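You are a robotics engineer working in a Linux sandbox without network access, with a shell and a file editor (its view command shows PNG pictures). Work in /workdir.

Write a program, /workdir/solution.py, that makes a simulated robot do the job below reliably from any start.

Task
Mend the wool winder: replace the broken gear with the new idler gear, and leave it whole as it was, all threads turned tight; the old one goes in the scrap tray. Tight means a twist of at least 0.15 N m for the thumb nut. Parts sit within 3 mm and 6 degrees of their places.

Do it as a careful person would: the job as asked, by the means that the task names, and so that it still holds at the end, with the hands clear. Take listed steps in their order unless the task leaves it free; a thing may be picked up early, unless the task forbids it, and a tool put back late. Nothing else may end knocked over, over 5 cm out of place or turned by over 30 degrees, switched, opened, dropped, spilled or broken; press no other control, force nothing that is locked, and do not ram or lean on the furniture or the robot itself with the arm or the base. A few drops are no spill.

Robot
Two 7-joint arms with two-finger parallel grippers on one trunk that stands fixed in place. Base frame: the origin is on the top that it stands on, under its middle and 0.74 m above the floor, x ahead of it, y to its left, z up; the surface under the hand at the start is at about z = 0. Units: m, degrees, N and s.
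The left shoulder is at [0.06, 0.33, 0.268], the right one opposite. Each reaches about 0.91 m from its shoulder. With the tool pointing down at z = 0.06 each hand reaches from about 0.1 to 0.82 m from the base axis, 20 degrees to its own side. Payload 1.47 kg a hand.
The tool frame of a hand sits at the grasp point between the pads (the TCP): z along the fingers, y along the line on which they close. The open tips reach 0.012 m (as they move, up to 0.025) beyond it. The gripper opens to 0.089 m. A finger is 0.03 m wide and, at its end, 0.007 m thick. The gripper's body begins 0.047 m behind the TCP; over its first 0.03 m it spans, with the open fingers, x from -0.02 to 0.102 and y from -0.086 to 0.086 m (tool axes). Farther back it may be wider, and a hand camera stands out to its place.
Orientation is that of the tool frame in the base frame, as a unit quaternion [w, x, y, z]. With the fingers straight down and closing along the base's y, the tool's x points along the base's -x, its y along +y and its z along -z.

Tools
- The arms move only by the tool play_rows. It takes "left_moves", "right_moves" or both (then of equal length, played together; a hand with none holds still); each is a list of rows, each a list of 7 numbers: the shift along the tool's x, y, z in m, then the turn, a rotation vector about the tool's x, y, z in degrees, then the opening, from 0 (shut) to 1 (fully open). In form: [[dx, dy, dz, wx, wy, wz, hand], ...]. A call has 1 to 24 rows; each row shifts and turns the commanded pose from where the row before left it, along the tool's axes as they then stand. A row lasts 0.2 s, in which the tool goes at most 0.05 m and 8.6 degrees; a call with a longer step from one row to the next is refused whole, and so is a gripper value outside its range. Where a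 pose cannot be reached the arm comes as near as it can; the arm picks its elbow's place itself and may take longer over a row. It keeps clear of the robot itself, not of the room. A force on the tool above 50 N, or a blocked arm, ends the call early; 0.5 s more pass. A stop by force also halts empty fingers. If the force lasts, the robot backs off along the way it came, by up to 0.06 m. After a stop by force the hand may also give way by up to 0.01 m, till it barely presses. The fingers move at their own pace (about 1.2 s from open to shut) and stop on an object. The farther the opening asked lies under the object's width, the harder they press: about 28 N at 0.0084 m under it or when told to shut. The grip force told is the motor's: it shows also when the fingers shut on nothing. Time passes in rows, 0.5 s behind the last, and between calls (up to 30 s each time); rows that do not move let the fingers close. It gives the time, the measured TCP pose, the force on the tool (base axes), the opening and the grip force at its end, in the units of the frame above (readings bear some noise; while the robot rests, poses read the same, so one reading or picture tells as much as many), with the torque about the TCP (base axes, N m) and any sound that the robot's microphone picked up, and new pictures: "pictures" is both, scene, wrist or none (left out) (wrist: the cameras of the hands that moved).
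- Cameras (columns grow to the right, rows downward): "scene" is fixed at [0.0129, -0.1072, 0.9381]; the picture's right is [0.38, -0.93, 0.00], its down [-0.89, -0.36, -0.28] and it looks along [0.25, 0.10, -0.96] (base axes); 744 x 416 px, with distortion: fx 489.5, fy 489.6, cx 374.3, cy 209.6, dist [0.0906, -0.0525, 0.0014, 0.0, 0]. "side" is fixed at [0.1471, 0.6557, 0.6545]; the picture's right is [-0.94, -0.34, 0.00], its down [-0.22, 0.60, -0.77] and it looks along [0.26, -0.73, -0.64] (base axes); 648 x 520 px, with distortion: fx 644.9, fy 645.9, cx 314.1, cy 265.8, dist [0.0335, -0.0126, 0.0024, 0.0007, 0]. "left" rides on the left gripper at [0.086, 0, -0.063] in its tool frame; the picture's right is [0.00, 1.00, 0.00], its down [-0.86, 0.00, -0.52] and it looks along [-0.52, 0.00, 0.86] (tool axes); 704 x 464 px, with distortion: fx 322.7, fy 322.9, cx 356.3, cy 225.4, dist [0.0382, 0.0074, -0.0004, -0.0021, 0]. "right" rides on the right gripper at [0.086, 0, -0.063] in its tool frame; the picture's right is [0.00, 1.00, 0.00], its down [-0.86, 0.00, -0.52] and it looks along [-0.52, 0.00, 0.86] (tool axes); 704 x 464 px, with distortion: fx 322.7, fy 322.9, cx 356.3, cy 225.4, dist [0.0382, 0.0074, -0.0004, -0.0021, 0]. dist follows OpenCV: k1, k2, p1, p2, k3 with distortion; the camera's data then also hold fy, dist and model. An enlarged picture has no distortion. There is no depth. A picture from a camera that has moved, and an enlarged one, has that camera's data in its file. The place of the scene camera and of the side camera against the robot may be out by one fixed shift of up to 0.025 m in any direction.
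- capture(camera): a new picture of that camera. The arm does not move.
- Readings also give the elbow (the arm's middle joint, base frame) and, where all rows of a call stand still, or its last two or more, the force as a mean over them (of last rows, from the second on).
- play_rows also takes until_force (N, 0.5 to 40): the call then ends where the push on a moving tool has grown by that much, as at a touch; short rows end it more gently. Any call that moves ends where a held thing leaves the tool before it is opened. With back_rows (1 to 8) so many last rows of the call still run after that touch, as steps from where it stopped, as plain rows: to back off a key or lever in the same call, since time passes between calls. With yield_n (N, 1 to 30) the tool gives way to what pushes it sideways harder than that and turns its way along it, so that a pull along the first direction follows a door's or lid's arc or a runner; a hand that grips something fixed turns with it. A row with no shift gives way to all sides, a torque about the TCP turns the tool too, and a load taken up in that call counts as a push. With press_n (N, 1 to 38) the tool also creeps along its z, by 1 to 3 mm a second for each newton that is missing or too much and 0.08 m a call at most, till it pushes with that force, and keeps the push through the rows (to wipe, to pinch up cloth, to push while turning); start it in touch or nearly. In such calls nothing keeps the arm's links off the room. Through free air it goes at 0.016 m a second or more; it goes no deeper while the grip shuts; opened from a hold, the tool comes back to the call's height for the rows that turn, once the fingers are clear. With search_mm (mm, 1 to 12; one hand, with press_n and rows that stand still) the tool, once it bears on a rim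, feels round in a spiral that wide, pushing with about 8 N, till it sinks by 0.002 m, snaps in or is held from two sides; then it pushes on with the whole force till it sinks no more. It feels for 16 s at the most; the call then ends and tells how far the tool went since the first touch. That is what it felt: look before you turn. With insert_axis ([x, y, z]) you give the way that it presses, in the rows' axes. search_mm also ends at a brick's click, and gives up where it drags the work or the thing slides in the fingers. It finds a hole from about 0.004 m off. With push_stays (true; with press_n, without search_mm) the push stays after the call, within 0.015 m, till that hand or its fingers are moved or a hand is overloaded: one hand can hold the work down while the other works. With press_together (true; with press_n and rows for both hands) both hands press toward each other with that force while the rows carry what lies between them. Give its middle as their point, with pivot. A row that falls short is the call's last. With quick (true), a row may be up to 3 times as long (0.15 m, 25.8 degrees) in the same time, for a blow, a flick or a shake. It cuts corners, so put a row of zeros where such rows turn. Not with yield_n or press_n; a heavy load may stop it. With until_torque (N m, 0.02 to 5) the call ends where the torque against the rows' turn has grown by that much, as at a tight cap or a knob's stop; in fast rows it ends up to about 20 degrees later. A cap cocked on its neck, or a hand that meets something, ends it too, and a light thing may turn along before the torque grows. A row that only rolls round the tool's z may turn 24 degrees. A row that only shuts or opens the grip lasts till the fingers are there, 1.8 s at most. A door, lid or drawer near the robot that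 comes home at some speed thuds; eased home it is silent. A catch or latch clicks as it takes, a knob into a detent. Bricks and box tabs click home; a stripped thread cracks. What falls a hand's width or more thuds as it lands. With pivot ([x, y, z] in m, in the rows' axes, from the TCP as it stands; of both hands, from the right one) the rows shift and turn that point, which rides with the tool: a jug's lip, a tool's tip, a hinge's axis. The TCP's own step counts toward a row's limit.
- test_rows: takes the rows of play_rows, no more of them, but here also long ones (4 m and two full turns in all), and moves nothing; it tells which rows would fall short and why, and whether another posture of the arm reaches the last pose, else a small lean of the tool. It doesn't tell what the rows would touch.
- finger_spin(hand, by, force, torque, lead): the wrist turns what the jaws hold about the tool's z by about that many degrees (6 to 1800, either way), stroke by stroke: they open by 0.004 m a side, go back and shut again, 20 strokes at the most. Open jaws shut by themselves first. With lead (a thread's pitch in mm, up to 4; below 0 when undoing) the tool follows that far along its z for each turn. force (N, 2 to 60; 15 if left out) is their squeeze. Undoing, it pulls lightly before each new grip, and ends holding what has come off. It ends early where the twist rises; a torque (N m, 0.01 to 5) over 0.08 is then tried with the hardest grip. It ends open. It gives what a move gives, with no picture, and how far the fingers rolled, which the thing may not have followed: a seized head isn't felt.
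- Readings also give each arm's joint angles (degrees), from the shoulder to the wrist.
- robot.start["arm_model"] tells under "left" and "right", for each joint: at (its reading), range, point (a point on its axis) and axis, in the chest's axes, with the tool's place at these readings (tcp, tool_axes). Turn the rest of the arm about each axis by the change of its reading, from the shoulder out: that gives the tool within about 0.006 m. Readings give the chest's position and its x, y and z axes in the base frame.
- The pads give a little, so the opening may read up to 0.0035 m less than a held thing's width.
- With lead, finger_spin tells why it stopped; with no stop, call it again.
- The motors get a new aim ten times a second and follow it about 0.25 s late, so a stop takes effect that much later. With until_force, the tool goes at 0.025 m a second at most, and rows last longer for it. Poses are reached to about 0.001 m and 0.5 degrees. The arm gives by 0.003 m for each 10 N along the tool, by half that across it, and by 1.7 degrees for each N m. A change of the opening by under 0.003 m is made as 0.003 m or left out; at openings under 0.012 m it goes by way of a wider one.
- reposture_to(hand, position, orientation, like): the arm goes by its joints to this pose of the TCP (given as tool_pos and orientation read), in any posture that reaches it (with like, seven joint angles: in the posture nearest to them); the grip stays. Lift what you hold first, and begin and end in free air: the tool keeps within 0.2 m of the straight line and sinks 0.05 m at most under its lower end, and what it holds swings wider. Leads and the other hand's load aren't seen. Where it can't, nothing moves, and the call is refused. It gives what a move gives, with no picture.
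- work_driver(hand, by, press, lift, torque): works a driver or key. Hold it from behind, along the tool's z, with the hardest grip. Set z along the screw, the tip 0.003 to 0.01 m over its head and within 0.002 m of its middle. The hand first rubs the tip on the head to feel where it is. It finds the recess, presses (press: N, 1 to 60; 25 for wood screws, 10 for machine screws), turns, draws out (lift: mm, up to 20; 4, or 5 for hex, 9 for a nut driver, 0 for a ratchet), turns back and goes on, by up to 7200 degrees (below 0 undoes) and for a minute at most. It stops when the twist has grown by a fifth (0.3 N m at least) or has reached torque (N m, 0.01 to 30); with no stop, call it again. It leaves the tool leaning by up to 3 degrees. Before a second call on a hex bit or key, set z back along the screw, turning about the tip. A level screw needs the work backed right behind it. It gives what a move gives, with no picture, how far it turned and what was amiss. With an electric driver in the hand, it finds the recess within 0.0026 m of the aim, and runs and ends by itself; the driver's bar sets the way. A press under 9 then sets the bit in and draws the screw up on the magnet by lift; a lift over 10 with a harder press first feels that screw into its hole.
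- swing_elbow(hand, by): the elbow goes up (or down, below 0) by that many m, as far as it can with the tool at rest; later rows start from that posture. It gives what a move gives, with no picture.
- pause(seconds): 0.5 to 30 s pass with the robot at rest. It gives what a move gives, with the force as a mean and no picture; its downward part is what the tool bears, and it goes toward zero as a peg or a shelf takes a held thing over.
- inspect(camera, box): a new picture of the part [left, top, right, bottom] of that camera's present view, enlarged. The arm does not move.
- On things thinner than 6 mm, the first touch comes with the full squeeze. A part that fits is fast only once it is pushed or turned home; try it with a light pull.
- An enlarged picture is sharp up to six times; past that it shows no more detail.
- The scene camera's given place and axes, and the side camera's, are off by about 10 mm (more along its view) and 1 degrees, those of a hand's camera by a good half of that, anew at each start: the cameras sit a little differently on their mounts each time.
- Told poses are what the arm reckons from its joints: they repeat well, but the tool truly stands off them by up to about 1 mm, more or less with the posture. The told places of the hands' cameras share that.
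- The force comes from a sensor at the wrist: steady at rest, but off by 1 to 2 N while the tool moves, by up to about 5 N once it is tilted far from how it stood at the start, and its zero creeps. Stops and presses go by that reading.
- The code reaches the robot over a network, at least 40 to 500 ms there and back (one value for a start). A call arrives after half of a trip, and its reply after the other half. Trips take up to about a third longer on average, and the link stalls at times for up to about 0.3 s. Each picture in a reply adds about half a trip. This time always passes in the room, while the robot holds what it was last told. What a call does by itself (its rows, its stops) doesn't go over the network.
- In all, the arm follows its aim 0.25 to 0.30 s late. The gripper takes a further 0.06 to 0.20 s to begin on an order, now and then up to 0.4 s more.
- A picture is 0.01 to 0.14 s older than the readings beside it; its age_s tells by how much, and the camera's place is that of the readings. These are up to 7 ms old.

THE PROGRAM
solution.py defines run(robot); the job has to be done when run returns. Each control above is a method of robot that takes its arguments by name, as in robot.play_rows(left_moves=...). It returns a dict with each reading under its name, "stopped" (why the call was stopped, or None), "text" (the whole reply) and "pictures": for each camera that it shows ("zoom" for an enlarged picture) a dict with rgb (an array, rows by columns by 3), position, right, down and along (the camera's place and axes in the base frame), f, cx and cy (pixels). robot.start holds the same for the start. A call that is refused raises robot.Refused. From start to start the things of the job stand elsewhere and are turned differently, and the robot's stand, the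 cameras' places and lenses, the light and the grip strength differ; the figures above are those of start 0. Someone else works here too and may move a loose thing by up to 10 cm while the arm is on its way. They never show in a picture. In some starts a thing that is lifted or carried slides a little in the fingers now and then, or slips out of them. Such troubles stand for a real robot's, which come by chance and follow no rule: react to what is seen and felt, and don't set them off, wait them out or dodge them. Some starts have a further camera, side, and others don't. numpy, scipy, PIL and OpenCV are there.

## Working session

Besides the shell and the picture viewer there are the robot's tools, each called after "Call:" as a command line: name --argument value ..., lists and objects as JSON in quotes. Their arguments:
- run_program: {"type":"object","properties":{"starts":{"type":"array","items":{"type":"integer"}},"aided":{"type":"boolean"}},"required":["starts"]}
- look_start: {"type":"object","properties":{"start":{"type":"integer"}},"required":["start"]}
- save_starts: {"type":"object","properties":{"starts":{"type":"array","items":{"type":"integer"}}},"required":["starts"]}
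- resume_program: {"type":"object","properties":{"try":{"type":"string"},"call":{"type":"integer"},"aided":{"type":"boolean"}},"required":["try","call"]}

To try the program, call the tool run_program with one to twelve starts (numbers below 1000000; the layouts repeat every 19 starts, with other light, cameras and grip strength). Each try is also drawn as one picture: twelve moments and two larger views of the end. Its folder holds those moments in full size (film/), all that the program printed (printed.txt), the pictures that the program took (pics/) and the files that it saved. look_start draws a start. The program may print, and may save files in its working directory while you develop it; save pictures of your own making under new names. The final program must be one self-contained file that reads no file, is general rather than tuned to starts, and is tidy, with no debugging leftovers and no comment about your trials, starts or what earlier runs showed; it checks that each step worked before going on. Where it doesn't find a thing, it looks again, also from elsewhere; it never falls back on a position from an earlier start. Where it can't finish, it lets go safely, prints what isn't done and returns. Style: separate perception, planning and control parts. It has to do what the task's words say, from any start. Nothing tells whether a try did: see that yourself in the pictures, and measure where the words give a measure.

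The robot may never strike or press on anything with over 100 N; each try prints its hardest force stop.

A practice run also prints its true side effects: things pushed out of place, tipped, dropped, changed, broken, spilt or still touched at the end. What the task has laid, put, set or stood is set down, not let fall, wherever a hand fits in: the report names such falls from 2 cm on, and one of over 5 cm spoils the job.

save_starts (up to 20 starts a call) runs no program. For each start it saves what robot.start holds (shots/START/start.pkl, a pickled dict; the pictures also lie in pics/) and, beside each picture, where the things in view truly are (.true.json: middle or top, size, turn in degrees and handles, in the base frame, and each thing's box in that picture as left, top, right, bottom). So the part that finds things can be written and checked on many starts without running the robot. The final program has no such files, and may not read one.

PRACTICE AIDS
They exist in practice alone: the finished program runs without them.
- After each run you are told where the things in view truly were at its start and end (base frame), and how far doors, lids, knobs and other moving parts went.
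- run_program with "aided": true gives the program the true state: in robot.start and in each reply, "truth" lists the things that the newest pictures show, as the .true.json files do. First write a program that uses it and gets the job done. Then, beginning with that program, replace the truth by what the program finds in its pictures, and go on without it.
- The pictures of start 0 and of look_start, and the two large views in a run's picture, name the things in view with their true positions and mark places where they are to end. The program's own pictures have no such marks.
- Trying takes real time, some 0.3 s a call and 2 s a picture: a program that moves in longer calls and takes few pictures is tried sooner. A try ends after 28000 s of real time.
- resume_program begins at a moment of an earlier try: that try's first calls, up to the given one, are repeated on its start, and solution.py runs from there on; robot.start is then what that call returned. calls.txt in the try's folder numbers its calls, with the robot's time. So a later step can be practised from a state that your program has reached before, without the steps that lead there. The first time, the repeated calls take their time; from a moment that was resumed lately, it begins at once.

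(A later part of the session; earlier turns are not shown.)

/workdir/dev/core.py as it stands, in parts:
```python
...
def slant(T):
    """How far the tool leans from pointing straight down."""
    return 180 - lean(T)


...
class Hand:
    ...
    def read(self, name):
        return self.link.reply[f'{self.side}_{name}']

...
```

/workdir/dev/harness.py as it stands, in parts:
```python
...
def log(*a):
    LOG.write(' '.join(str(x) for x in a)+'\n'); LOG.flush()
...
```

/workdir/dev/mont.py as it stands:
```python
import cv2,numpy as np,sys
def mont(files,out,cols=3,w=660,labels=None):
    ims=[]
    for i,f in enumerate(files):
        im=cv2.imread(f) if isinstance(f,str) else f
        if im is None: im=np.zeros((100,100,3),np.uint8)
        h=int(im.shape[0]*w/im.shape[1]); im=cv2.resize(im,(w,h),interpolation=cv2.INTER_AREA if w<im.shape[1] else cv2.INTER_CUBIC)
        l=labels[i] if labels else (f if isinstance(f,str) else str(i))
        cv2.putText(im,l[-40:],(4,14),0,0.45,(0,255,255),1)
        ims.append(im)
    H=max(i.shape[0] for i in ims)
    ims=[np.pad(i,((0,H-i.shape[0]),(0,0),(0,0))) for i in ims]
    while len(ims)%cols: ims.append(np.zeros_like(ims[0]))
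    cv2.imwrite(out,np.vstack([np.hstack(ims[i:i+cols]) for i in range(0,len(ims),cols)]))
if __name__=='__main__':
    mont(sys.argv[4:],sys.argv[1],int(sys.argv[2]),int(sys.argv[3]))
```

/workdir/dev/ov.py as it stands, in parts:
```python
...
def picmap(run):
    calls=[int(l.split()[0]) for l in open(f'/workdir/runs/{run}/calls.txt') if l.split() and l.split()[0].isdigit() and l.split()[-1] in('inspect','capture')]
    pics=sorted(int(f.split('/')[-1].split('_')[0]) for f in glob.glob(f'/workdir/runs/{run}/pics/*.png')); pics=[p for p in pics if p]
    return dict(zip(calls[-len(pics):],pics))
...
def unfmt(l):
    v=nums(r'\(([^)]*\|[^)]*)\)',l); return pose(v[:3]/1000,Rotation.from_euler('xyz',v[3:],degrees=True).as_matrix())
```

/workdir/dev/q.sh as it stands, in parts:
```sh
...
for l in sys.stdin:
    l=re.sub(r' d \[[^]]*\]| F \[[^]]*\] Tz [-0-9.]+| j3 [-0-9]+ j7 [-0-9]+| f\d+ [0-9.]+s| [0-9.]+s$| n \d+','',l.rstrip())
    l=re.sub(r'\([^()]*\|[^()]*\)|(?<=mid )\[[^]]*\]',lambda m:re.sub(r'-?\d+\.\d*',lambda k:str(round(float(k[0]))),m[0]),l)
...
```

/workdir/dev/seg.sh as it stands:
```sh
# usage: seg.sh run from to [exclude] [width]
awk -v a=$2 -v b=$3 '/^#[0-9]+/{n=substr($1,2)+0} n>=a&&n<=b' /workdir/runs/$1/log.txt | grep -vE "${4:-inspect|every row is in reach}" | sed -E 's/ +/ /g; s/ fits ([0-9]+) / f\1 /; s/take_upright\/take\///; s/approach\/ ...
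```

Call:
run_program --starts '[1040,1044,1045,1046,1047,1048,1049,1050,2009,2028,2047,2066]'

```text
start 1040: the program ran to its end; ended at 1045 s after 482 calls; force stops 0; side effects: none; picture: runs/069_start1040/film.png
truly, at the start (base frame, m): drive gear middle [0.215, 0.095, 0.043], turned -90.0 degrees; spindle gear middle [0.215, 0.011, 0.042], turned -90.0 degrees; idler gear middle [0.124, 0.026, 0.006], turned 90.0 degrees; bridge plate middle [0.215, 0.059, 0.036], turned -90.0 degrees; thumb nut middle [0.215, 0.047, 0.048], turned -90.0 degrees; crank middle [0.215, 0.108, 0.077], turned -90.0 degrees; winding cone middle [0.215, 0.007, 0.104], turned -90.0 degrees; broken gear middle [0.215, 0.047, 0.024], turned -90.0 degrees; dish top [0.226, -0.226, 0.004], turned -75.0 degrees; wool winder leaflet middle [0.426, 0.068, 0.133], turned -83.0 degrees; scrap tray middle [0.226, -0.226, 0.009], turned -75.0 degrees; finial middle [0.205, 0.39, 0.015], turned 180.0 degrees; bust section middle [0.258, 0.5, 0.04], turned -100.0 degrees
truly, at the end (base frame, m): drive gear middle [0.215, 0.095, 0.043], turned -91.0 degrees; spindle gear middle [0.215, 0.011, 0.042], turned -90.0 degrees; idler gear middle [0.215, 0.047, 0.024], turned 110.0 degrees; bridge plate middle [0.215, 0.058, 0.036], turned -90.0 degrees; thumb nut middle [0.215, 0.047, 0.047], turned -39.0 degrees; crank middle [0.215, 0.108, 0.077], turned -90.0 degrees; winding cone middle [0.215, 0.007, 0.104], turned -90.0 degrees; broken gear middle [0.223, -0.228, 0.01], turned -121.0 degrees; dish top [0.226, -0.226, 0.004], turned -75.0 degrees; bust section middle [0.258, 0.5, 0.04], turned -100.0 degrees; dress form leaflet middle [0.474, 0.65,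 0.133], turned -90.0 degrees; dress form foot middle [0.185, 0.65, 0.013], turned -90.0 degrees
#158 Setback: the broken gear didn't meet the surface where it should.
#175 Setback: the broken gear didn't meet the surface where it should.
#205 Setback: the broken gear didn't meet the surface where it should.
#222 Setback: the broken gear didn't meet the surface where it should.
#253 Setback: the broken gear didn't meet the surface where it should.
#270 Setback: the broken gear didn't meet the surface where it should.
DONE 482 calls

start 1044: the program ran to its end; ended at 609 s after 303 calls; force stops 0; side effects: none; picture: runs/069_start1044/film.png
truly, at the start (base frame, m): drive gear middle [0.365, 0.045, 0.043], turned -90.0 degrees; idler gear middle [0.243, 0.202, 0.006], turned 37.0 degrees; bridge plate middle [0.365, 0.009, 0.036], turned -90.0 degrees; thumb nut middle [0.365, -0.003, 0.048], turned -90.0 degrees; crank middle [0.365, 0.059, 0.077], turned -90.0 degrees; winding cone middle [0.365, -0.043, 0.104], turned -90.0 degrees; broken gear middle [0.365, -0.003, 0.024], turned -90.0 degrees; dish top [0.248, -0.189, 0.004], turned -75.0 degrees; wool winder leaflet middle [0.537, -0.086, 0.133], turned -87.0 degrees; scrap tray middle [0.248, -0.189, 0.009], turned -75.0 degrees; finial middle [0.355, 0.34, 0.015], turned -180.0 degrees
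truly, at the end (base frame, m): drive gear middle [0.365, 0.045, 0.043], turned -91.0 degrees; idler gear middle [0.365, -0.003, 0.024], turned 90.0 degrees; bridge plate middle [0.365, 0.01, 0.036], turned -90.0 degrees; thumb nut middle [0.365, -0.003, 0.047], turned 19.0 degrees; crank middle [0.365, 0.059, 0.077], turned -91.0 degrees; winding cone middle [0.365, -0.043, 0.104], turned -91.0 degrees; broken gear middle [0.249, -0.19, 0.01], turned -120.0 degrees; dish top [0.248, -0.189, 0.004], turned -75.0 degrees; padded arm middle [0.273, 0.484, 0.007], turned -86.0 degrees; bust section middle [0.408, 0.45, 0.04], turned -100.0 degrees; dress form foot middle [0.335, 0.6, 0.013], turned -90.0 degrees; padded arm middle [0.272, 0.404, 0.007], turned -93.0 degrees; finial middle [0.355, 0.34, 0.015], turned -180.0 degrees
DONE 303 calls

start 1045: the program ran to its end; ended at 689 s after 307 calls; force stops 0; side effects: none; picture: runs/069_start1045/film.png
truly, at the start (base frame, m): drive gear middle [0.365, 0.045, 0.043], turned -90.0 degrees; spindle gear middle [0.365, -0.039, 0.042], turned -90.0 degrees; idler gear middle [0.249, 0.238, 0.006], turned 18.0 degrees; bridge plate middle [0.365, 0.009, 0.036], turned -90.0 degrees; thumb nut middle [0.365, -0.003, 0.048], turned -90.0 degrees; crank middle [0.365, 0.058, 0.077], turned -90.0 degrees; winding cone middle [0.365, -0.043, 0.104], turned -90.0 degrees; broken gear middle [0.365, -0.003, 0.024], turned -90.0 degrees; dish top [0.225, -0.19, 0.004], turned -75.0 degrees; scrap tray middle [0.225, -0.19, 0.009], turned -75.0 degrees; wool winder leaflet middle [0.567, 0.053, 0.133], turned -104.0 degrees; finial middle [0.355, 0.34, 0.015], turned 180.0 degrees; padded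 arm middle [0.272, 0.404, 0.007], turned -93.0 degrees; bust section middle [0.408, 0.45, 0.04], turned -100.0 degrees
truly, at the end (base frame, m): drive gear middle [0.365, 0.045, 0.043], turned -91.0 degrees; spindle gear middle [0.365, -0.039, 0.042], turned -90.0 degrees; idler gear middle [0.365, -0.003, 0.024], turned 30.0 degrees; bridge plate middle [0.366, 0.009, 0.036], turned -90.0 degrees; thumb nut middle [0.365, -0.003, 0.047], turned 76.0 degrees; crank middle [0.365, 0.058, 0.077], turned -91.0 degrees; winding cone middle [0.365, -0.043, 0.104], turned -90.0 degrees; broken gear middle [0.226, -0.191, 0.01], turned -120.0 degrees; dish top [0.225, -0.19, 0.004], turned -75.0 degrees; padded arm middle [0.274, 0.484, 0.007], turned -86.0 degrees; bust section middle [0.408, 0.45, 0.04], turned -100.0 degrees; dress form foot middle [0.335, 0.6, 0.013], turned -90.0 degrees; padded arm middle [0.272, 0.404, 0.007], turned -93.0 degrees; finial middle [0.355, 0.34, 0.015], turned 180.0 degrees; waist section middle [0.265, 0.73, 0.013], turned -105.0 degrees
DONE 307 calls

start 1046: the program ran to its end; ended at 629 s after 312 calls; force stops 0; side effects: none; picture: runs/069_start1046/film.png
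truly, at the start (base frame, m): drive gear middle [0.315, 0.095, 0.043], turned -90.0 degrees; spindle gear middle [0.315, 0.011, 0.042], turned -90.0 degrees; idler gear middle [0.226, 0.13, 0.006], turned 143.0 degrees; bridge plate middle [0.315, 0.059, 0.036], turned -90.0 degrees; thumb nut middle [0.315, 0.047, 0.048], turned -90.0 degrees; crank middle [0.315, 0.108, 0.077], turned -90.0 degrees; winding cone middle [0.315, 0.007, 0.104], turned -90.0 degrees; broken gear middle [0.315, 0.047, 0.024], turned -90.0 degrees; dish top [0.295, -0.158, 0.004], turned -56.0 degrees; scrap tray middle [0.295, -0.158, 0.009], turned -56.0 degrees; wool winder leaflet middle [0.56, 0.047, 0.133], turned -85.0 degrees; finial middle [0.305, 0.39, 0.015], turned 180.0 degrees
truly, at the end (base frame, m): drive gear middle [0.315, 0.095, 0.043], turned -90.0 degrees; spindle gear middle [0.315, 0.011, 0.042], turned -89.0 degrees; idler gear middle [0.315, 0.047, 0.024], turned -130.0 degrees; bridge plate middle [0.315, 0.06, 0.036], turned -90.0 degrees; thumb nut middle [0.315, 0.047, 0.047], turned 117.0 degrees; crank middle [0.315, 0.109, 0.077], turned -90.0 degrees; winding cone middle [0.315, 0.007, 0.104], turned -90.0 degrees; broken gear middle [0.295, -0.159, 0.01], turned 165.0 degrees; dish top [0.295, -0.158, 0.004], turned -56.0 degrees; bust section middle [0.358, 0.5, 0.04], turned -100.0 degrees; padded arm middle [0.224, 0.534, 0.007], turned -86.0 degrees; padded arm middle [0.222, 0.454, 0.007], turned -93.0 degrees; finial middle [0.305, 0.39, 0.015], turned 180.0 degrees
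DONE 312 calls

start 1047: the program ran to its end; ended at 728 s after 375 calls; force stops 0; side effects: none; picture: runs/069_start1047/film.png
truly, at the start (base frame, m): drive gear middle [0.365, -0.005, 0.043], turned -90.0 degrees; spindle gear middle [0.365, -0.089, 0.042], turned -90.0 degrees; idler gear middle [0.441, 0.041, 0.006], turned -99.0 degrees; bridge plate middle [0.365, -0.041, 0.036], turned -90.0 degrees; thumb nut middle [0.365, -0.053, 0.048], turned -90.0 degrees; crank middle [0.365, 0.008, 0.077], turned -90.0 degrees; winding cone middle [0.365, -0.093, 0.104], turned -90.0 degrees; broken gear middle [0.365, -0.053, 0.024], turned -90.0 degrees; dish top [0.37, -0.308, 0.004], turned -58.0 degrees; scrap tray middle [0.37, -0.308, 0.009], turned -58.0 degrees; wool winder leaflet middle [0.617, -0.079, 0.133], turned -94.0 degrees; finial middle [0.355, 0.29, 0.015], turned 180.0 degrees; padded arm middle [0.272, 0.354, 0.007], turned -93.0 degrees; bust section middle [0.408, 0.4, 0.04], turned -100.0 degrees
truly, at the end (base frame, m): drive gear middle [0.365, -0.005, 0.043], turned -89.0 degrees; spindle gear middle [0.365, -0.089, 0.042], turned -87.0 degrees; idler gear middle [0.365, -0.053, 0.024], turned 149.0 degrees; bridge plate middle [0.365, -0.042, 0.036], turned -90.0 degrees; thumb nut middle [0.365, -0.053, 0.047], turned 49.0 degrees; crank middle [0.365, 0.008, 0.077], turned -91.0 degrees; winding cone middle [0.365, -0.093, 0.104], turned -90.0 degrees; broken gear middle [0.369, -0.308, 0.01], turned 166.0 degrees; dish top [0.37, -0.308, 0.004], turned -58.0 degrees; padded arm middle [0.273, 0.434, 0.007], turned -86.0 degrees; bust section middle [0.408, 0.4, 0.04], turned -100.0 degrees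; padded arm middle [0.272, 0.354, 0.007], turned -93.0 degrees
#189 Setback: the bridge plate slipped out of the fingers.
#319 Setback: the cone slipped out of the fingers.
DONE 375 calls

start 1048: the program ran to its end; ended at 916 s after 384 calls; force stops 0; side effects: none; picture: runs/069_start1048/film.png
truly, at the start (base frame, m): drive gear middle [0.265, -0.055, 0.043], turned -90.0 degrees; idler gear middle [0.212, 0.091, 0.006], turned 32.0 degrees; bridge plate middle [0.265, -0.091, 0.036], turned -90.0 degrees; thumb nut middle [0.265, -0.103, 0.048], turned -90.0 degrees; crank middle [0.265, -0.041, 0.077], turned -90.0 degrees; winding cone middle [0.265, -0.143, 0.104], turned -90.0 degrees; broken gear middle [0.265, -0.103, 0.024], turned -90.0 degrees; dish top [0.234, -0.363, 0.004], turned -88.0 degrees; wool winder leaflet middle [0.456, 0.0, 0.133], turned -80.0 degrees; scrap tray middle [0.234, -0.363, 0.009], turned -88.0 degrees
truly, at the end (base frame, m): drive gear middle [0.265, -0.055, 0.043], turned -90.0 degrees; idler gear middle [0.265, -0.103, 0.024], turned 50.0 degrees; bridge plate middle [0.266, -0.09, 0.036], turned -90.0 degrees; thumb nut middle [0.265, -0.103, 0.047], turned 57.0 degrees; crank middle [0.265, -0.041, 0.077], turned -90.0 degrees; winding cone middle [0.265, -0.143, 0.104], turned -90.0 degrees; broken gear middle [0.234, -0.364, 0.01], turned -133.0 degrees; dish top [0.234, -0.363, 0.004], turned -88.0 degrees; square pole middle [0.295, 0.75, 0.12], turned -90.0 degrees; dress form foot middle [0.235, 0.5, 0.013], turned -90.0 degrees; dress form leaflet middle [0.524, 0.5, 0.133], turned -90.0 degrees; bust section middle [0.308, 0.35, 0.04], turned -100.0 degrees; scrap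 tray middle [0.234, -0.363, 0.009], turned -88.0 degrees
#167 Setback: the new gear isn't seen to sit straight in the fingers.
#204 Setback: the thumb nut was moved.
#235 Setback: the thumb nut slipped out of the fingers.
DONE 384 calls

start 1049: the program ran to its end; ended at 694 s after 350 calls; force stops 0; side effects: none; picture: runs/069_start1049/film.png
truly, at the start (base frame, m): drive gear middle [0.265, -0.055, 0.043], turned -90.0 degrees; spindle gear middle [0.265, -0.139, 0.042], turned -90.0 degrees; idler gear middle [0.07, 0.084, 0.006], turned 139.0 degrees; bridge plate middle [0.265, -0.091, 0.036], turned -90.0 degrees; thumb nut middle [0.265, -0.103, 0.048], turned -90.0 degrees; crank middle [0.265, -0.041, 0.077], turned -90.0 degrees; winding cone middle [0.265, -0.143, 0.104], turned -90.0 degrees; broken gear middle [0.265, -0.103, 0.024], turned -90.0 degrees; dish top [0.201, -0.347, 0.004], turned -56.0 degrees; wool winder leaflet middle [0.468, -0.05, 0.133], turned -102.0 degrees; finial middle [0.255, 0.24, 0.015], turned -180.0 degrees; scrap tray middle [0.201, -0.347, 0.009], turned -56.0 degrees
truly, at the end (base frame, m): drive gear middle [0.265, -0.055, 0.043], turned -91.0 degrees; spindle gear middle [0.265, -0.138, 0.042], turned -90.0 degrees; idler gear middle [0.265, -0.103, 0.024], turned 90.0 degrees; bridge plate middle [0.265, -0.09, 0.036], turned -90.0 degrees; thumb nut middle [0.265, -0.103, 0.047], turned 81.0 degrees; crank middle [0.265, -0.041, 0.077], turned -90.0 degrees; winding cone middle [0.265, -0.143, 0.104], turned -91.0 degrees; broken gear middle [0.199, -0.346, 0.01], turned -180.0 degrees; dish top [0.201, -0.347, 0.004], turned -56.0 degrees; dress form foot middle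 [0.235, 0.5, 0.013], turned -90.0 degrees; dress form leaflet middle [0.524, 0.5, 0.133], turned -90.0 degrees; bust section middle [0.308, 0.35, 0.04], turned -100.0 degrees; scrap tray middle [0.201, -0.347, 0.009], turned -56.0 degrees
#201 Setback: the bridge plate slipped out of the fingers.
DONE 350 calls

start 1050: the program ran to its end; ended at 646 s after 318 calls; force stops 0; side effects: none; picture: runs/069_start1050/film.png
truly, at the start (base frame, m): drive gear middle [0.265, 0.045, 0.043], turned -90.0 degrees; idler gear middle [0.278, 0.18, 0.006], turned -167.0 degrees; bridge plate middle [0.265, 0.009, 0.036], turned -90.0 degrees; thumb nut middle [0.265, -0.003, 0.048], turned -90.0 degrees; crank middle [0.265, 0.059, 0.077], turned -90.0 degrees; winding cone middle [0.265, -0.043, 0.104], turned -90.0 degrees; broken gear middle [0.265, -0.003, 0.024], turned -90.0 degrees; dish top [0.162, -0.181, 0.004], turned -117.0 degrees; wool winder leaflet middle [0.484, -0.014, 0.133], turned -96.0 degrees; finial middle [0.255, 0.34, 0.015], turned -180.0 degrees; scrap tray middle [0.162, -0.181, 0.009], turned -117.0 degrees; bust section middle [0.308, 0.45, 0.04], turned -100.0 degrees
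truly, at the end (base frame, m): drive gear middle [0.265, 0.045, 0.043], turned -91.0 degrees; idler gear middle [0.265, -0.003, 0.024], turned -130.0 degrees; bridge plate middle [0.265, 0.01, 0.036], turned -90.0 degrees; thumb nut middle [0.265, -0.003, 0.047], turned 99.0 degrees; crank middle [0.265, 0.059, 0.077], turned -92.0 degrees; winding cone middle [0.265, -0.043, 0.104], turned -91.0 degrees; broken gear middle [0.164, -0.179, 0.01], turned 15.0 degrees; dish top [0.162, -0.181, 0.004], turned -117.0 degrees; bust section middle [0.308, 0.45, 0.04], turned -100.0 degrees; dress form foot middle [0.235, 0.6, 0.013], turned -90.0 degrees; padded arm middle [0.173, 0.484, 0.007], turned -86.0 degrees; dress form leaflet middle [0.524, 0.6, 0.133], turned -90.0 degrees; padded arm middle [0.172, 0.404, 0.007], turned -93.0 degrees; finial middle [0.255, 0.34, 0.015], turned -180.0 degrees; hip section middle [0.285, 0.74, 0.023], turned -78.0 degrees
DONE 318 calls

start 2009: the program ran to its end; ended at 735 s after 341 calls; force stops 0; side effects: none; picture: runs/069_start2009/film.png
truly, at the start (base frame, m): drive gear middle [0.215, 0.095, 0.043], turned -90.0 degrees; idler gear middle [0.124, 0.026, 0.006], turned 90.0 degrees; bridge plate middle [0.215, 0.059, 0.036], turned -90.0 degrees; thumb nut middle [0.215, 0.047, 0.048], turned -90.0 degrees; crank middle [0.215, 0.108, 0.077], turned -90.0 degrees; winding cone middle [0.215, 0.007, 0.104], turned -90.0 degrees; broken gear middle [0.215, 0.047, 0.024], turned -90.0 degrees; dish top [0.226, -0.226, 0.004], turned -75.0 degrees; wool winder leaflet middle [0.426, 0.068, 0.133], turned -83.0 degrees; scrap tray middle [0.226, -0.226, 0.009], turned -75.0 degrees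; finial middle [0.205, 0.39, 0.015], turned 180.0 degrees
truly, at the end (base frame, m): drive gear middle [0.215, 0.095, 0.043], turned -91.0 degrees; idler gear middle [0.215, 0.046, 0.024], turned -170.0 degrees; bridge plate middle [0.215, 0.06, 0.036], turned -90.0 degrees; thumb nut middle [0.215, 0.047, 0.047], turned -8.0 degrees; crank middle [0.215, 0.109, 0.077], turned -91.0 degrees; winding cone middle [0.215, 0.007, 0.104], turned -91.0 degrees; broken gear middle [0.227, -0.226, 0.01], turned -120.0 degrees; dish top [0.226, -0.226, 0.004], turned -75.0 degrees; bust section middle [0.258, 0.5, 0.04], turned -100.0 degrees; dress form leaflet middle [0.474, 0.65, 0.133], turned -90.0 degrees; finial middle [0.205, 0.39, 0.015], turned 180.0 degrees; padded arm middle [0.124, 0.534, 0.007], turned -86.0 degrees
#172 Setback: the new gear was moved.
DONE 341 calls

start 2028: the program ran to its end; ended at 797 s after 376 calls; force stops 0; side effects: none; picture: runs/069_start2028/film.png
truly, at the start (base frame, m): drive gear middle [0.215, 0.095, 0.043], turned -90.0 degrees; spindle gear middle [0.215, 0.011, 0.042], turned -90.0 degrees; idler gear middle [0.124, 0.026, 0.006], turned 90.0 degrees; bridge plate middle [0.215, 0.059, 0.036], turned -90.0 degrees; thumb nut middle [0.215, 0.047, 0.048], turned -90.0 degrees; crank middle [0.215, 0.109, 0.077], turned -90.0 degrees; winding cone middle [0.215, 0.007, 0.104], turned -90.0 degrees; broken gear middle [0.215, 0.047, 0.024], turned -90.0 degrees; dish top [0.227, -0.226, 0.004], turned -75.0 degrees; wool winder leaflet middle [0.426, 0.068, 0.133], turned -83.0 degrees; scrap tray middle [0.227, -0.226, 0.009], turned -75.0 degrees; finial middle [0.205, 0.39, 0.015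], turned -180.0 degrees
truly, at the end (base frame, m): drive gear middle [0.215, 0.095, 0.043], turned -91.0 degrees; spindle gear middle [0.215, 0.011, 0.042], turned -90.0 degrees; idler gear middle [0.215, 0.047, 0.024], turned 170.0 degrees; bridge plate middle [0.215, 0.058, 0.036], turned -90.0 degrees; thumb nut middle [0.215, 0.047, 0.047], turned -3.0 degrees; crank middle [0.215, 0.108, 0.077], turned -90.0 degrees; winding cone middle [0.215, 0.007, 0.104], turned -90.0 degrees; broken gear middle [0.226, -0.224, 0.01], turned -136.0 degrees; dish top [0.227, -0.226, 0.004], turned -75.0 degrees; bust section middle [0.258, 0.5, 0.04], turned -100.0 degrees; dress form leaflet middle [0.474, 0.65, 0.133], turned -90.0 degrees; finial middle [0.205, 0.39, 0.015], turned -180.0 degrees; padded arm middle [0.123, 0.534, 0.007], turned -86.0 degrees; padded arm middle [0.122, 0.454, 0.007], turned -93.0 degrees
#157 Setback: the broken gear didn't meet the surface where it should.
#173 Setback: the broken gear didn't meet the surface where it should.
DONE 376 calls

start 2047: the program ran to its end; ended at 490 s after 216 calls; force stops 0; side effects: none; picture: runs/069_start2047/film.png
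truly, at the start (base frame, m): drive gear middle [0.215, 0.095, 0.043], turned -90.0 degrees; spindle gear middle [0.215, 0.011, 0.042], turned -90.0 degrees; idler gear middle [0.124, 0.026, 0.006], turned 90.0 degrees; bridge plate middle [0.215, 0.059, 0.036], turned -90.0 degrees; thumb nut middle [0.215, 0.047, 0.048], turned -90.0 degrees; crank middle [0.215, 0.108, 0.077], turned -90.0 degrees; winding cone middle [0.215, 0.007, 0.104], turned -90.0 degrees; broken gear middle [0.215, 0.047, 0.024], turned -90.0 degrees; dish top [0.226, -0.226, 0.004], turned -75.0 degrees; wool winder leaflet middle [0.426, 0.068, 0.133], turned -83.0 degrees; scrap tray middle [0.226, -0.226, 0.009], turned -75.0 degrees
truly, at the end (base frame, m): drive gear middle [0.215, 0.095, 0.043], turned -89.0 degrees; spindle gear middle [0.215, 0.011, 0.042], turned -90.0 degrees; idler gear middle [0.124, 0.026, 0.006], turned 90.0 degrees; bridge plate middle [0.215, 0.059, 0.036], turned -90.0 degrees; thumb nut middle [0.215, 0.047, 0.048], turned -90.0 degrees; crank middle [0.233, 0.13, 0.037], turned 56.0 degrees; winding cone middle [0.33, -0.379, 0.048], turned -135.0 degrees; broken gear middle [0.215, 0.047, 0.024], turned -90.0 degrees; dish top [0.226, -0.226, 0.004], turned -75.0 degrees; wool winder leaflet middle [0.426, 0.068, 0.133], turned -83.0 degrees; bust section middle [0.258, 0.5, 0.04], turned -100.0 degrees; dress form leaflet middle [0.474, 0.65, 0.133], turned -90.0 degrees; finial middle [0.205, 0.39, 0.015], turned 180.0 degrees; dress form foot middle [0.185, 0.65, 0.013], turned -90.0 degrees; padded arm middle [0.124, 0.534, 0.007], turned -86.0 degrees; padded arm middle [0.122, 0.454, 0.007], turned -93.0 degrees
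#54 Setback: the crank slipped out of the fingers.
#152 Setback: the crank can't be got hold of.
s.n)>170: raise RuntimeError('too many calls in one step')
                                                   ^^^^^^^^^^^^^^^^^^^^^^^^^^^^^^^^^^^^^^^^^^^^^^^^
RuntimeError: too many calls in one step

start 2066: the program ran to its end; ended at 676 s after 337 calls; force stops 0; side effects: none; picture: runs/069_start2066/film.png
truly, at the start (base frame, m): drive gear middle [0.215, 0.095, 0.043], turned -90.0 degrees; idler gear middle [0.124, 0.026, 0.006], turned 90.0 degrees; bridge plate middle [0.215, 0.059, 0.036], turned -90.0 degrees; thumb nut middle [0.215, 0.047, 0.048], turned -90.0 degrees; crank middle [0.215, 0.108, 0.077], turned -90.0 degrees; winding cone middle [0.215, 0.007, 0.104], turned -90.0 degrees; broken gear middle [0.215, 0.047, 0.024], turned -90.0 degrees; dish top [0.226, -0.226, 0.004], turned -75.0 degrees; wool winder leaflet middle [0.426, 0.068, 0.133], turned -83.0 degrees; scrap tray middle [0.226, -0.226, 0.009], turned -75.0 degrees; finial middle [0.205, 0.39, 0.015], turned 180.0 degrees; bust section middle [0.258, 0.5, 0.04], turned -100.0 degrees
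truly, at the end (base frame, m): drive gear middle [0.215, 0.095, 0.043], turned -91.0 degrees; idler gear middle [0.215, 0.047, 0.024], turned -170.0 degrees; bridge plate middle [0.215, 0.06, 0.036], turned -90.0 degrees; thumb nut middle [0.215, 0.047, 0.047], turned -11.0 degrees; crank middle [0.215, 0.109, 0.077], turned -91.0 degrees; winding cone middle [0.215, 0.007, 0.104], turned -92.0 degrees; broken gear middle [0.226, -0.227, 0.01], turned -120.0 degrees; dish top [0.226, -0.226, 0.004], turned -75.0 degrees; bust section middle [0.258, 0.5, 0.04], turned -100.0 degrees; dress form leaflet middle [0.474, 0.65, 0.133], turned -90.0 degrees; finial middle [0.205, 0.39, 0.015], turned 180.0 degrees; padded arm middle [0.124, 0.534, 0.007], turned -86.0 degrees; dress form foot middle [0.185, 0.65, 0.013], turned -90.0 degrees; padded arm middle [0.122, 0.454, 0.007], turned -93.0 degrees
#139 Setback: the bridge plate didn't meet the surface where it should.
DONE 337 calls
```

```bash
cd /workdir; sh dev/seg.sh 069_start1040 144 176 "inspect|every row|capture|cand|TRUTH| rec " 330 | sed -E 's/scrap\/put_in_tray//; s/Tz [-0-9.]+ //' | cut -c1-260 | head -24;  sh dev/seg.sh 069_start2066 128 139 "inspect|every row|capture|cand|TRUTH| rec " 330 | sed -E 's/Tz [-0-9.]+ //' | cut -c1-200 | head -8
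```

```text
#144 309s scrap/take_off/lift r (213.00 45.80 101.50 | 0.2 -0.2 -89.2) F [ 0.3 0.1 -1. ] w 49.5/28 j3 12 j7 -23 head pan, tilt: [3.6, 63.5]
 rank 55 of 96 ('r (223.26 -226.91 29.40 | 0.4 -0.1 150.0) pen 0.0 str 1.9', '') 0.1s
#146 314s /go r (223.90 -227.30 89.70 | 0.6 0.0 150.0) F [ 0.1 0.1 -0.7] w 49.5/28 j3 10 j7 56 head pan, tilt: [3.6, 63.5]
#148 315s /go r (222.50 -227.40 79.70 | 0.6 -0.1 150.0) F [ 0.2 0.3 -0.8] w 49.5/28 j3 15 j7 53 head pan, tilt: [3.6, 63.5]
#149 316s /lower r (222.50 -227.30 74.20 | 0.6 -0.1 150.0) F [ 0.2 0.2 -0.8] w 49.5/29 j3 24 j7 47 OOR
#150 322s /lower/feel_down r (222.50 -227.20 74.30 | 0.6 -0.1 150.1) F [ 0.2 0.3 -0.8] w 49.5/28 j3 24 j7 47 head pan, tilt: [3.6, 63.5]
#151 327s /lower/feel_down r (222.50 -227.20 74.30 | 0.6 -0.1 150.1) F [ 0.2 0.2 -0.7] w 49.5/28 j3 24 j7 47 head pan, tilt: [3.6, 63.5]
#152 328s /lower/feel_down r (222.50 -227.20 74.30 | 0.6 -0.1 150.1) F [ 0.3 0.1 -0.8] w 49.5/28 j3 24 j7 47 head pan, tilt: [3.6, 63.5]
#153 334s /lower/feel_down r (222.50 -227.20 74.30 | 0.6 -0.1 150.1) F [ 0.2 0.1 -0.9] w 49.5/28 j3 24 j7 47 head pan, tilt: [3.6, 63.5]
#154 339s /lower/feel_down r (222.50 -227.20 74.30 | 0.6 -0.1 150.1) F [ 0.2 0.2 -0.9] w 49.5/27 j3 24 j7 47 head pan, tilt: [3.6, 63.5]
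#155 340s /lower/feel_down r (222.50 -227.20 74.30 | 0.6 -0.1 150.1) F [ 0.2 0.2 -1. ] w 49.5/28 j3 24 j7 47 head pan, tilt: [3.6, 63.5]
#156 346s /lower/feel_down r (222.50 -227.20 74.30 | 0.6 -0.1 150.1) F [ 0.3 0.2 -0.8] w 49.5/28 j3 24 j7 47 head pan, tilt: [3.6, 63.5]
#157 351s /lower/feel_down r (222.50 -227.20 74.30 | 0.6 -0.1 150.1) F [ 0.1 0.1 -0.7] w 49.5/28 j3 24 j7 47 head pan, tilt: [3.6, 63.5]
#158 352s /lower/feel_down r (222.50 -227.20 74.30 | 0.6 -0.1 150.1) F [ 0.2 0.2 -0.8] w 49.5/28 j3 24 j7 47 head pan, tilt: [3.6, 63.5]
PRINT Setback: the broken gear didn't meet the surface where it should.
#159 355s back_off/lift r (222.80 -227.30 113.90 | 0.6 -0.1 150.0) F [ 0.3 0.1 -0.9] w 49.5/28 j3 21 j7 47 head pan, tilt: [3.6, 63.5]
 rank 53 of 96 ('r (222.64 -226.35 29.29 | 0.4 -0.1 149.8) pen 0.0 str 1.9', '') 0.1s
#162 356s /go r (223.00 -227.30 89.40 | 0.2 -0.4 150.1) F [ 0.2 0.1 -0.8] w 49.5/28 j3 23 j7 47 head pan, tilt: [3.6, 63.5]
#163 358s /raise_elbow r (223.00 -227.30 89.60 | 0.2 -0.3 150.1) F [ 0.3 0.3 -0.8] w 49.5/29 j3 20 j7 49 OOR
#165 359s /go r (222.30 -225.90 79.40 | 0.6 0.0 149.6) F [ 0.1 0.2 -0.8] w 49.5/28 j3 21 j7 50 head pan, tilt: [3.6, 63.5]
#166 360s /lower r (222.10 -225.90 73.90 | 0.6 0.0 149.6) F [ 0.3 0.2 -0.8] w 49.5/28 j3 23 j7 49 OOR
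#167 366s /lower/feel_down r (222.20 -225.90 74.00 | 0.5 0.0 149.6) F [ 0.2 0.1 -0.8] w 49.5/28 j3 23 j7 49 head pan, tilt: [3.6, 63.5]
#168 371s /lower/feel_down r (222.20 -225.90 74.00 | 0.5 0.0 149.6) F [ 0.2 0.1 -0.8] w 49.5/28 j3 23 j7 49 head pan, tilt: [3.6, 63.5]
#169 372s /lower/feel_down r (222.20 -225.90 74.00 | 0.5 0.0 149.6) F [ 0.4 0.1 -0.8] w 49.5/28 j3 23 j7 49 head pan, tilt: [3.6, 63.5]
#128 269s lay_aside/take/take_off/come_down/go r (216.60 57.70 60.40 | 0.1 -0.1 -90.3) F [ 0.2 -0.2 0.3] w 47.7/0 j3 41 j7 -13
#129 270s lay_aside/take/take_off/close_on/set_opening r (216.40 57.60 60.30 | 0.1 -0.1 -90.3) F [-0.2 -0.4 0.3] w 31.8/28 j3 41 j7 -13
#130 273s lay_aside/take/take_off/lift r (216.20 57.40 103.30 | 0.1 -0.1 -90.3) F [ 0.1 0.1 -0.8] w 31.8/28 j3 44 j7 -20
 rank 585 of 960 ('r (113.96 -138.66 27.24 | 0.1 0 -90.3) pen 1.8 str 1.8', '') 0.3s
#132 278s lay_aside/set_down/go r (114.00 -139.20 67.10 | 0.1 -0.1 -90.3) F [ 0. 0.3 -1. ] w 31.8/28 j3 25 j7 -31
#133 280s lay_aside/set_down/lower r (114.20 -138.80 62.30 | 0.0 0.0 -90.3) F [ 0.2 0.2 -1.3] w 31.8/28 j3 25 j7 -31 OOR
#134 285s lay_aside/set_down/lower/feel_down r (114.20 -138.80 62.30 | 0.0 0.0 -90.3) F [ 0.2 0.1 -1.4] w 31.8/28 j3 25 j7 -31
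#135 289s lay_aside/set_down/lower/feel_down r (114.20 -138.80 62.30 | 0.0 0.0 -90.3) F [ 0.2 0.1 -1.5] w 31.8/28 j3 25 j7 -31
```

```bash
cd /workdir; sh dev/seg.sh 069_start2047 50 112 "inspect|every row|capture|cand|TRUTH|raise_elbow|rank [0-9]+ of 54|fit winder" 330 | sed -E 's/Tz [-0-9.]+ //; s/lay_aside\/take\///; s/ d \[[^]]*\]//; s/ j3 [-0-9]+ j7 [-0-9]+//' | cut -c1-150 | head -56
```

```text
#50 81s take_off/come_down/go r (212.60 93.40 85.00 | -0.2 0.1 -78.2) F [-0.6 0. 0.2] w 38.0/0
#51 82s take_off/close_on/set_opening r (213.10 93.70 85.00 | -0.1 0.1 -78.2) F [1.8 0.6 0.6] w 21.7/28
#52 84s take_off/lift r (212.70 93.70 104.50 | -0.3 0.0 -78.2) F [-0.4 -0.1 -0.1] w 21.7/28 heard: pop
 rank 706 of 960 ('r (342.20 -259.92 26.77 | 0.1 0.1 -78.2) pen 0.9 str 0.1', '') 0.3s
#54 87s lay_aside/set_down/go r (235.50 32.10 119.50 | -0.2 0.0 -78.1) F [0. 0.1 0.1] w 0.0/22 stopped in row 4 (right hand): the held thing left the 
PRINT Setback: the crank slipped out of the fingers.
#57 91s back_off/let_go r (236.00 32.20 179.10 | -0.1 -0.1 -78.1) F [-0.5 0.2 0. ] w 0.0/22
#59 96s locate/find/overlook/go r (251.70 33.20 362.70 | -0.2 22.0 -175.8) F [ 0.3 -0.5 -0.3] w 88.7/0
 rec crank OK (258.89 131.88 28.56 | 117.4 -50.8 -159.6) score 0.77 n 217 tint 0.93 f73 2.7s 
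 rank 124 of 142 ('r (239.30 129.13 85.22 | 0.0 0 -120.0) pen 45.0 str 0.0', '') 0.0s
#64 111s pick_up/go r (238.10 128.70 145.40 | -0.2 -0.1 -120.3) F [-0.4 0.3 -0.1] w 0.0/21
#65 112s pick_up/set_opening r (238.40 128.50 145.40 | -0.2 -0.1 -120.3) F [-0.2 0.3 -0.2] w 35.9/0
 rec crank OK (259.07 132.65 31.89 | 113.5 -51.7 -157.2) score 0.79 n 207 tint 0.90 f17 0.6s 
#67 115s pick_up/drag/set_opening r (238.40 128.50 145.30 | -0.2 -0.1 -120.3) F [-0.2 0.5 -0.4] w 0.0/23
#68 117s pick_up/drag/go r (239.10 130.50 96.70 | 0.2 -0.1 -120.3) F [-0.4 0.2 -0.1] w 0.0/22
#69 120s pick_up/drag/feel_down r (239.20 130.80 86.80 | 0.2 -0.1 -120.3) F [ 0. -0.5 0.7] w 0.0/23 TOUCH
#70 122s pick_up/drag r (255.40 136.20 88.90 | 0.3 0.2 -120.2) F [ 0.3 -1.7 6.2] w 0.0/23
#71 125s pick_up/drag/let_go r (254.20 135.10 145.50 | 0.2 0.0 -120.2) F [-0.4 -0.2 -0.6] w 0.0/23
#73 129s pick_up/locate/find/overlook/go r (259.70 148.40 361.50 | 0.3 21.9 -93.4) F [-1.2 -0.3 -0.4] w 88.7/0
 rec crank OK (255.59 124.54 24.80 | 87.7 -44.9 -142.8) score 0.84 n 225 tint 0.88 f64 2.6s 
 rank 124 of 144 ('r (224.94 131.98 80.88 | 0.0 0 140.0) pen 45.0 str 0.2', '') 0.0s
#77 143s pick_up/go r (223.70 132.30 177.50 | 0.1 -0.1 140.1) F [-0.2 -0.1 -0.2] w 0.0/22
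#78 144s pick_up/go r (223.60 132.50 140.60 | 0.0 -0.1 140.1) F [-0.3 -0.4 -0.2] w 0.0/22
#79 146s pick_up/set_opening r (223.60 132.50 140.70 | 0.0 -0.1 140.1) F [-0.6 -0.4 -0.3] w 35.9/0
 rec crank OK (256.30 126.29 27.16 | 86.3 -44.9 -141.8) score 0.82 n 227 tint 0.91 f17 0.6s 
#81 148s pick_up/drag/set_opening r (223.60 132.50 140.70 | 0.0 -0.1 140.1) F [-0.5 -0.4 -0.5] w 0.0/23
#82 151s pick_up/drag/go r (226.40 132.40 94.20 | -0.1 -1.1 140.0) F [-0.8 -0.2 -0.1] w 0.0/23
#83 154s pick_up/drag/feel_down r (226.00 132.60 80.40 | -0.1 -1.1 140.0) F [-0.5 -0.2 0.2] w 0.0/22 TOUCH
#84 156s pick_up/drag r (246.30 158.50 87.30 | -0.8 -1.5 140.2) F [-2.2 1.8 11.2] w 0.0/22
#85 160s pick_up/drag/let_go r (246.60 154.20 138.60 | -0.2 -1.2 140.1) F [-0.4 -0.1 0. ] w 0.0/22
#87 165s pick_up/locate/find/overlook/go r (242.80 139.70 361.60 | -0.3 12.9 -94.6) F [-0.8 -0.7 -0.2] w 88.3/0
#88 169s pick_up/locate/find/overlook/go r (240.30 130.10 361.70 | -0.1 21.9 -13.6) F [-1.1 -0.3 -0.3] w 88.3/0
 rec crank OK (253.82 126.55 24.24 | 90.2 -45.4 -133.0) score 0.83 n 217 tint 0.91 f80 3.4s 
 rank 116 of 140 ('r (223.28 126.51 80.63 | 0.0 0 20.0) pen 53.0 str 0.4', '') 0.0s
#92 182s pick_up/go r (222.50 125.90 140.40 | -0.1 0.2 20.1) F [-0.8 -0.5 -0.1] w 0.0/22
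#93 183s pick_up/set_opening r (222.70 125.60 141.60 | -0.1 0.2 20.1) F [-0.5 -0.5 -0.4] w 35.9/0
 rec crank OK (254.48 126.00 25.95 | 89.5 -45.1 -132.8) score 0.81 n 199 tint 0.81 f17 0.6s 
#95 186s pick_up/drag/set_opening r (222.70 125.60 141.60 | -0.1 0.2 20.1) F [-0.8 -0.2 -0.4] w 0.0/22
#96 188s pick_up/drag/go r (223.90 126.40 92.30 | 0.9 0 19.6) F [-0.6 -0.6 -0.2] w 0.0/22
#97 192s pick_up/drag/feel_down r (224.10 126.10 80.10 | 0.9 0 19.6) F [-0.4 -0.3 0.3] w 0.0/23 TOUCH
#98 193s pick_up/drag r (236.00 128.90 80.20 | 0.8 0.1 19.6) F [ 0.5 -0.9 2.5] w 0.0/22 TOUCH
#99 197s pick_up/drag/let_go r (235.00 128.40 138.70 | 0.8 0.1 19.6) F [-0.5 -0.2 -0.1] w 0.0/23
#101 202s pick_up/locate/find/overlook/go r (257.50 128.00 362.00 | 0.3 14.4 -106.4) F [-0.8 -0.3 0. ] w 88.7/0
#102 205s pick_up/locate/find/overlook/go r (269.40 128.20 361.80 | 0.2 22.2 -172.8) F [-0.1 -0.1 -0.2] w 88.7/0
 rec crank OK (250.76 127.49 26.82 | 87.5 -45.4 -127.9) score 0.77 n 205 tint 0.94 f68 2.5s 
 rank 113 of 144 ('r (219.47 126.72 81.37 | 0.0 0 120.0) pen 53.0 str 0.4', '') 0.0s
#106 218s pick_up/go r (218.70 126.30 141.60 | 0 -0.2 119.7) F [-0.5 -0.3 0.2] w 0.0/22
#107 219s pick_up/set_opening r (218.70 126.40 141.70 | -0.1 -0.3 119.7) F [-0.7 -0.3 -0.4] w 35.9/0
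 rec crank OK (251.80 129.48 26.85 | 87.4 -44.9 -127.7) score 0.78 n 224 tint 0.93 f17 0.6s 
#109 221s pick_up/drag/set_opening r (218.70 126.40 141.60 | -0.1 -0.3 119.7) F [-0.6 -0.3 -0.1] w 0.0/23
#110 224s pick_up/drag/go r (220.80 128.90 93.70 | -0.4 0.0 120.2) F [-0.5 -0.3 -0.3] w 0.0/23
#111 228s pick_up/drag/feel_down r (220.80 129.60 80.20 | -0.4 0.0 120.2) F [-0.5 0.1 0.4] w 0.0/22 TOUCH
#112 229s pick_up/drag r (226.50 130.90 79.20 | -0.3 0 120.3) F [-0.4 -0.3 0.2] w 0.0/22 TOUCH
```

```bash
cd /workdir; grep -E "^#(149|163|166) " runs/069_start1040/log.txt | sed -E 's/.*j7 [-0-9]+//' | cut -c1-300; grep -E "^#133 " runs/069_start2066/log.txt | sed -E 's/.*j7 [-0-9]+//' | cut -c1-300; echo; grep -h "out of reach" runs/06*_start*/log.txt | grep -v test_rows | sed -E 's/^#[0-9]+ [0-9]+s ([^ ]+) .*/\1/' | sed -E 's/.*\/([^\/]+\/[^\/]+)$/\1/' | sort | uniq -c | sort -rn | head; python3 - <<'E'
import sys; sys.path.insert(0,'/workdir/dev')
from ov import *
pm=picmap('069_start2047'); print({k:v for k,v in pm.items() if 58<k<92})
E
```

```text
 right hand out of reach, approached as far as the arm can: row 2 (row 2: the arm would meet the robot's body; short by 0.004 m and 0.0 degrees) head pan, tilt: [3.6, 63.5]
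 right hand out of reach, approached as far as the arm can: row 1 head pan, tilt: [3.6, 63.5]
 right hand out of reach, approached as far as the arm can: row 2 (row 2: the arm would meet the robot's body; short by 0.004 m and 0.0 degrees) head pan, tilt: [3.6, 63.5]
 right hand out of reach, approached as far as the arm can: row 2 (row 2: the arm would meet the robot's body; short by 0.005 m and 0.0 degrees)

    247 travel/raise_elbow
      8 put_in_tray/lower
      1 set_down/lower
{61: 76, 62: 77, 66: 83, 74: 93, 75: 94, 80: 101, 89: 112, 90: 113}
```

```bash
cd /workdir; python3 - <<'E'
import sys; sys.path.insert(0,'/workdir/dev')
from ov import *
out=[]
for f in sorted(glob.glob('/workdir/runs/0[4-6]*_start*/log.txt')):
    L=open(f).read().split('\n'); 
    for l in L:
        m=re.match(r'#\d+ \d+s (\S+) ([rl]) \(',l)
        if not m or 'raise_elbow' in m[1]: continue
        oor='out of reach' in l
        if not(oor or m[1].endswith('/lower') or m[1].endswith('come_down/go')): continue
        T=unfmt(l)@DOWN; sh=np.array([0.06,-0.33 if m[2]=='r' else 0.33,0.268])
        w=T[:3,3]-0.15*T[:3,2]-sh
        span=np.hypot(*w[:2])
        if span<0.225 or oor: out.append((round(span*1000),f.split('/')[3][4:].replace('start',''),m[2],m[1].split('/')[-2][:6],round(T[2,3]*1000),round(slant(T)),re.search(r'j3 (\S+)',l)[1],'OOR' if oor else ''))
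out.sort()
print(len(out)); print('; '.join(' '.join(map(str,o)) for o in out[:75]))
print([o for o in out[75:] if o[-1]])
E
python3 dev/mont.py dev/m.png 2 600 runs/069_start2047/pics/077_*.png runs/069_start2047/pics/083_*.png runs/069_start2047/pics/094_*.png runs/069_start2047/pics/113_*.png
```

```text
66
175 8 l come_d 27 15 -40 ; 177 22 r put_in 41 0 -77 ; 177 3005 r put_in 42 0 -77 ; 177 3010 l come_d 28 15 -34 ; 178 3024 r put_in 42 0 -74 ; 179 1029 r put_in 40 0 -74 ; 180 1048 r put_in 41 1 -71 ; 182 1050 r put_in 42 0 -75 ; 182 3007 r put_in 42 0 -74 ; 184 3006 r put_in 47 15 -3 ; 185 1030 r put_in 47 15 -4 ; 185 1049 r put_in 47 15 -3 ; 186 23 r put_in 47 15 1 ; 190 2009 r set_do 40 0 -70 ; 191 3004 r come_d 35 58 -119 ; 192 1040 r put_in 41 0 -70 ; 192 1040 r put_in 78 0 23 OOR; 192 2009 r come_d 28 0 -78 ; 193 1040 r put_in 77 0 23 OOR; 193 1040 r put_in 78 0 24 OOR; 194 1040 r put_in 74 1 23 OOR; 194 1040 r put_in 74 1 24 OOR; 194 1040 r put_in 75 0 24 OOR; 195 2028 r put_in 74 0 24 OOR; 195 2028 r put_in 77 1 22 OOR; 195 3016 r put_in 42 1 -45 ; 196 2009 r put_in 40 1 -58 ; 196 2028 r put_in 42 0 -75 ; 196 2066 r put_in 42 0 -43 ; 197 1021 r put_in 41 0 -41 ; 199 2066 r set_do 62 0 25 OOR; 200 2028 r come_d 26 0 -39 ; 200 2028 r set_do 37 1 -35 ; 201 2028 r come_d 27 0 -34 ; 202 3016 r come_d 25 0 -74 ; 203 32 r come_d 34 58 -113 ; 204 1031 r put_in 45 8 24 ; 206 2028 r set_do 40 15 -15 ; 209 1021 r set_do 40 15 -32 ; 209 3006 r come_d 26 0 -20 ; 209 3009 r put_in 42 0 13 ; 209 7 r put_in 42 1 3 ; 210 1021 r come_d 25 0 -4 ; 210 3014 l come_d 27 58 -28 ; 212 2028 r come_d 27 0 -64 ; 214 1040 r come_d 27 0 -11 ; 214 1040 r set_do 40 0 11 ; 214 2028 r set_do 38 0 28 ; 214 3008 r put_in 41 0 20 ; 215 1007 r put_in 42 0 25 ; 215 2066 r set_do 39 1 8 ; 216 1026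 r put_in 42 0 25 ; 216 1045 r put_in 42 0 18 ; 216 19 r put_in 40 0 18 ; 217 1025 r set_do 39 63 26 ; 217 3021 r put_in 41 0 21 ; 218 1021 r come_d 26 0 -22 ; 218 2066 r come_d 27 0 8 ; 219 1021 r set_do 40 0 11 ; 219 3016 r set_do 43 38 -19 ; 224 1027 l set_do 41 58 -162 ; 224 32 r come_d 40 38 -109 ; 453 3009 r approa 103 50 -26 OOR; 453 3009 r lower 102 50 -26 OOR; 513 17 r park 364 23 111 OOR; 677 3010 r park 263 0 -10 OOR
[]
```

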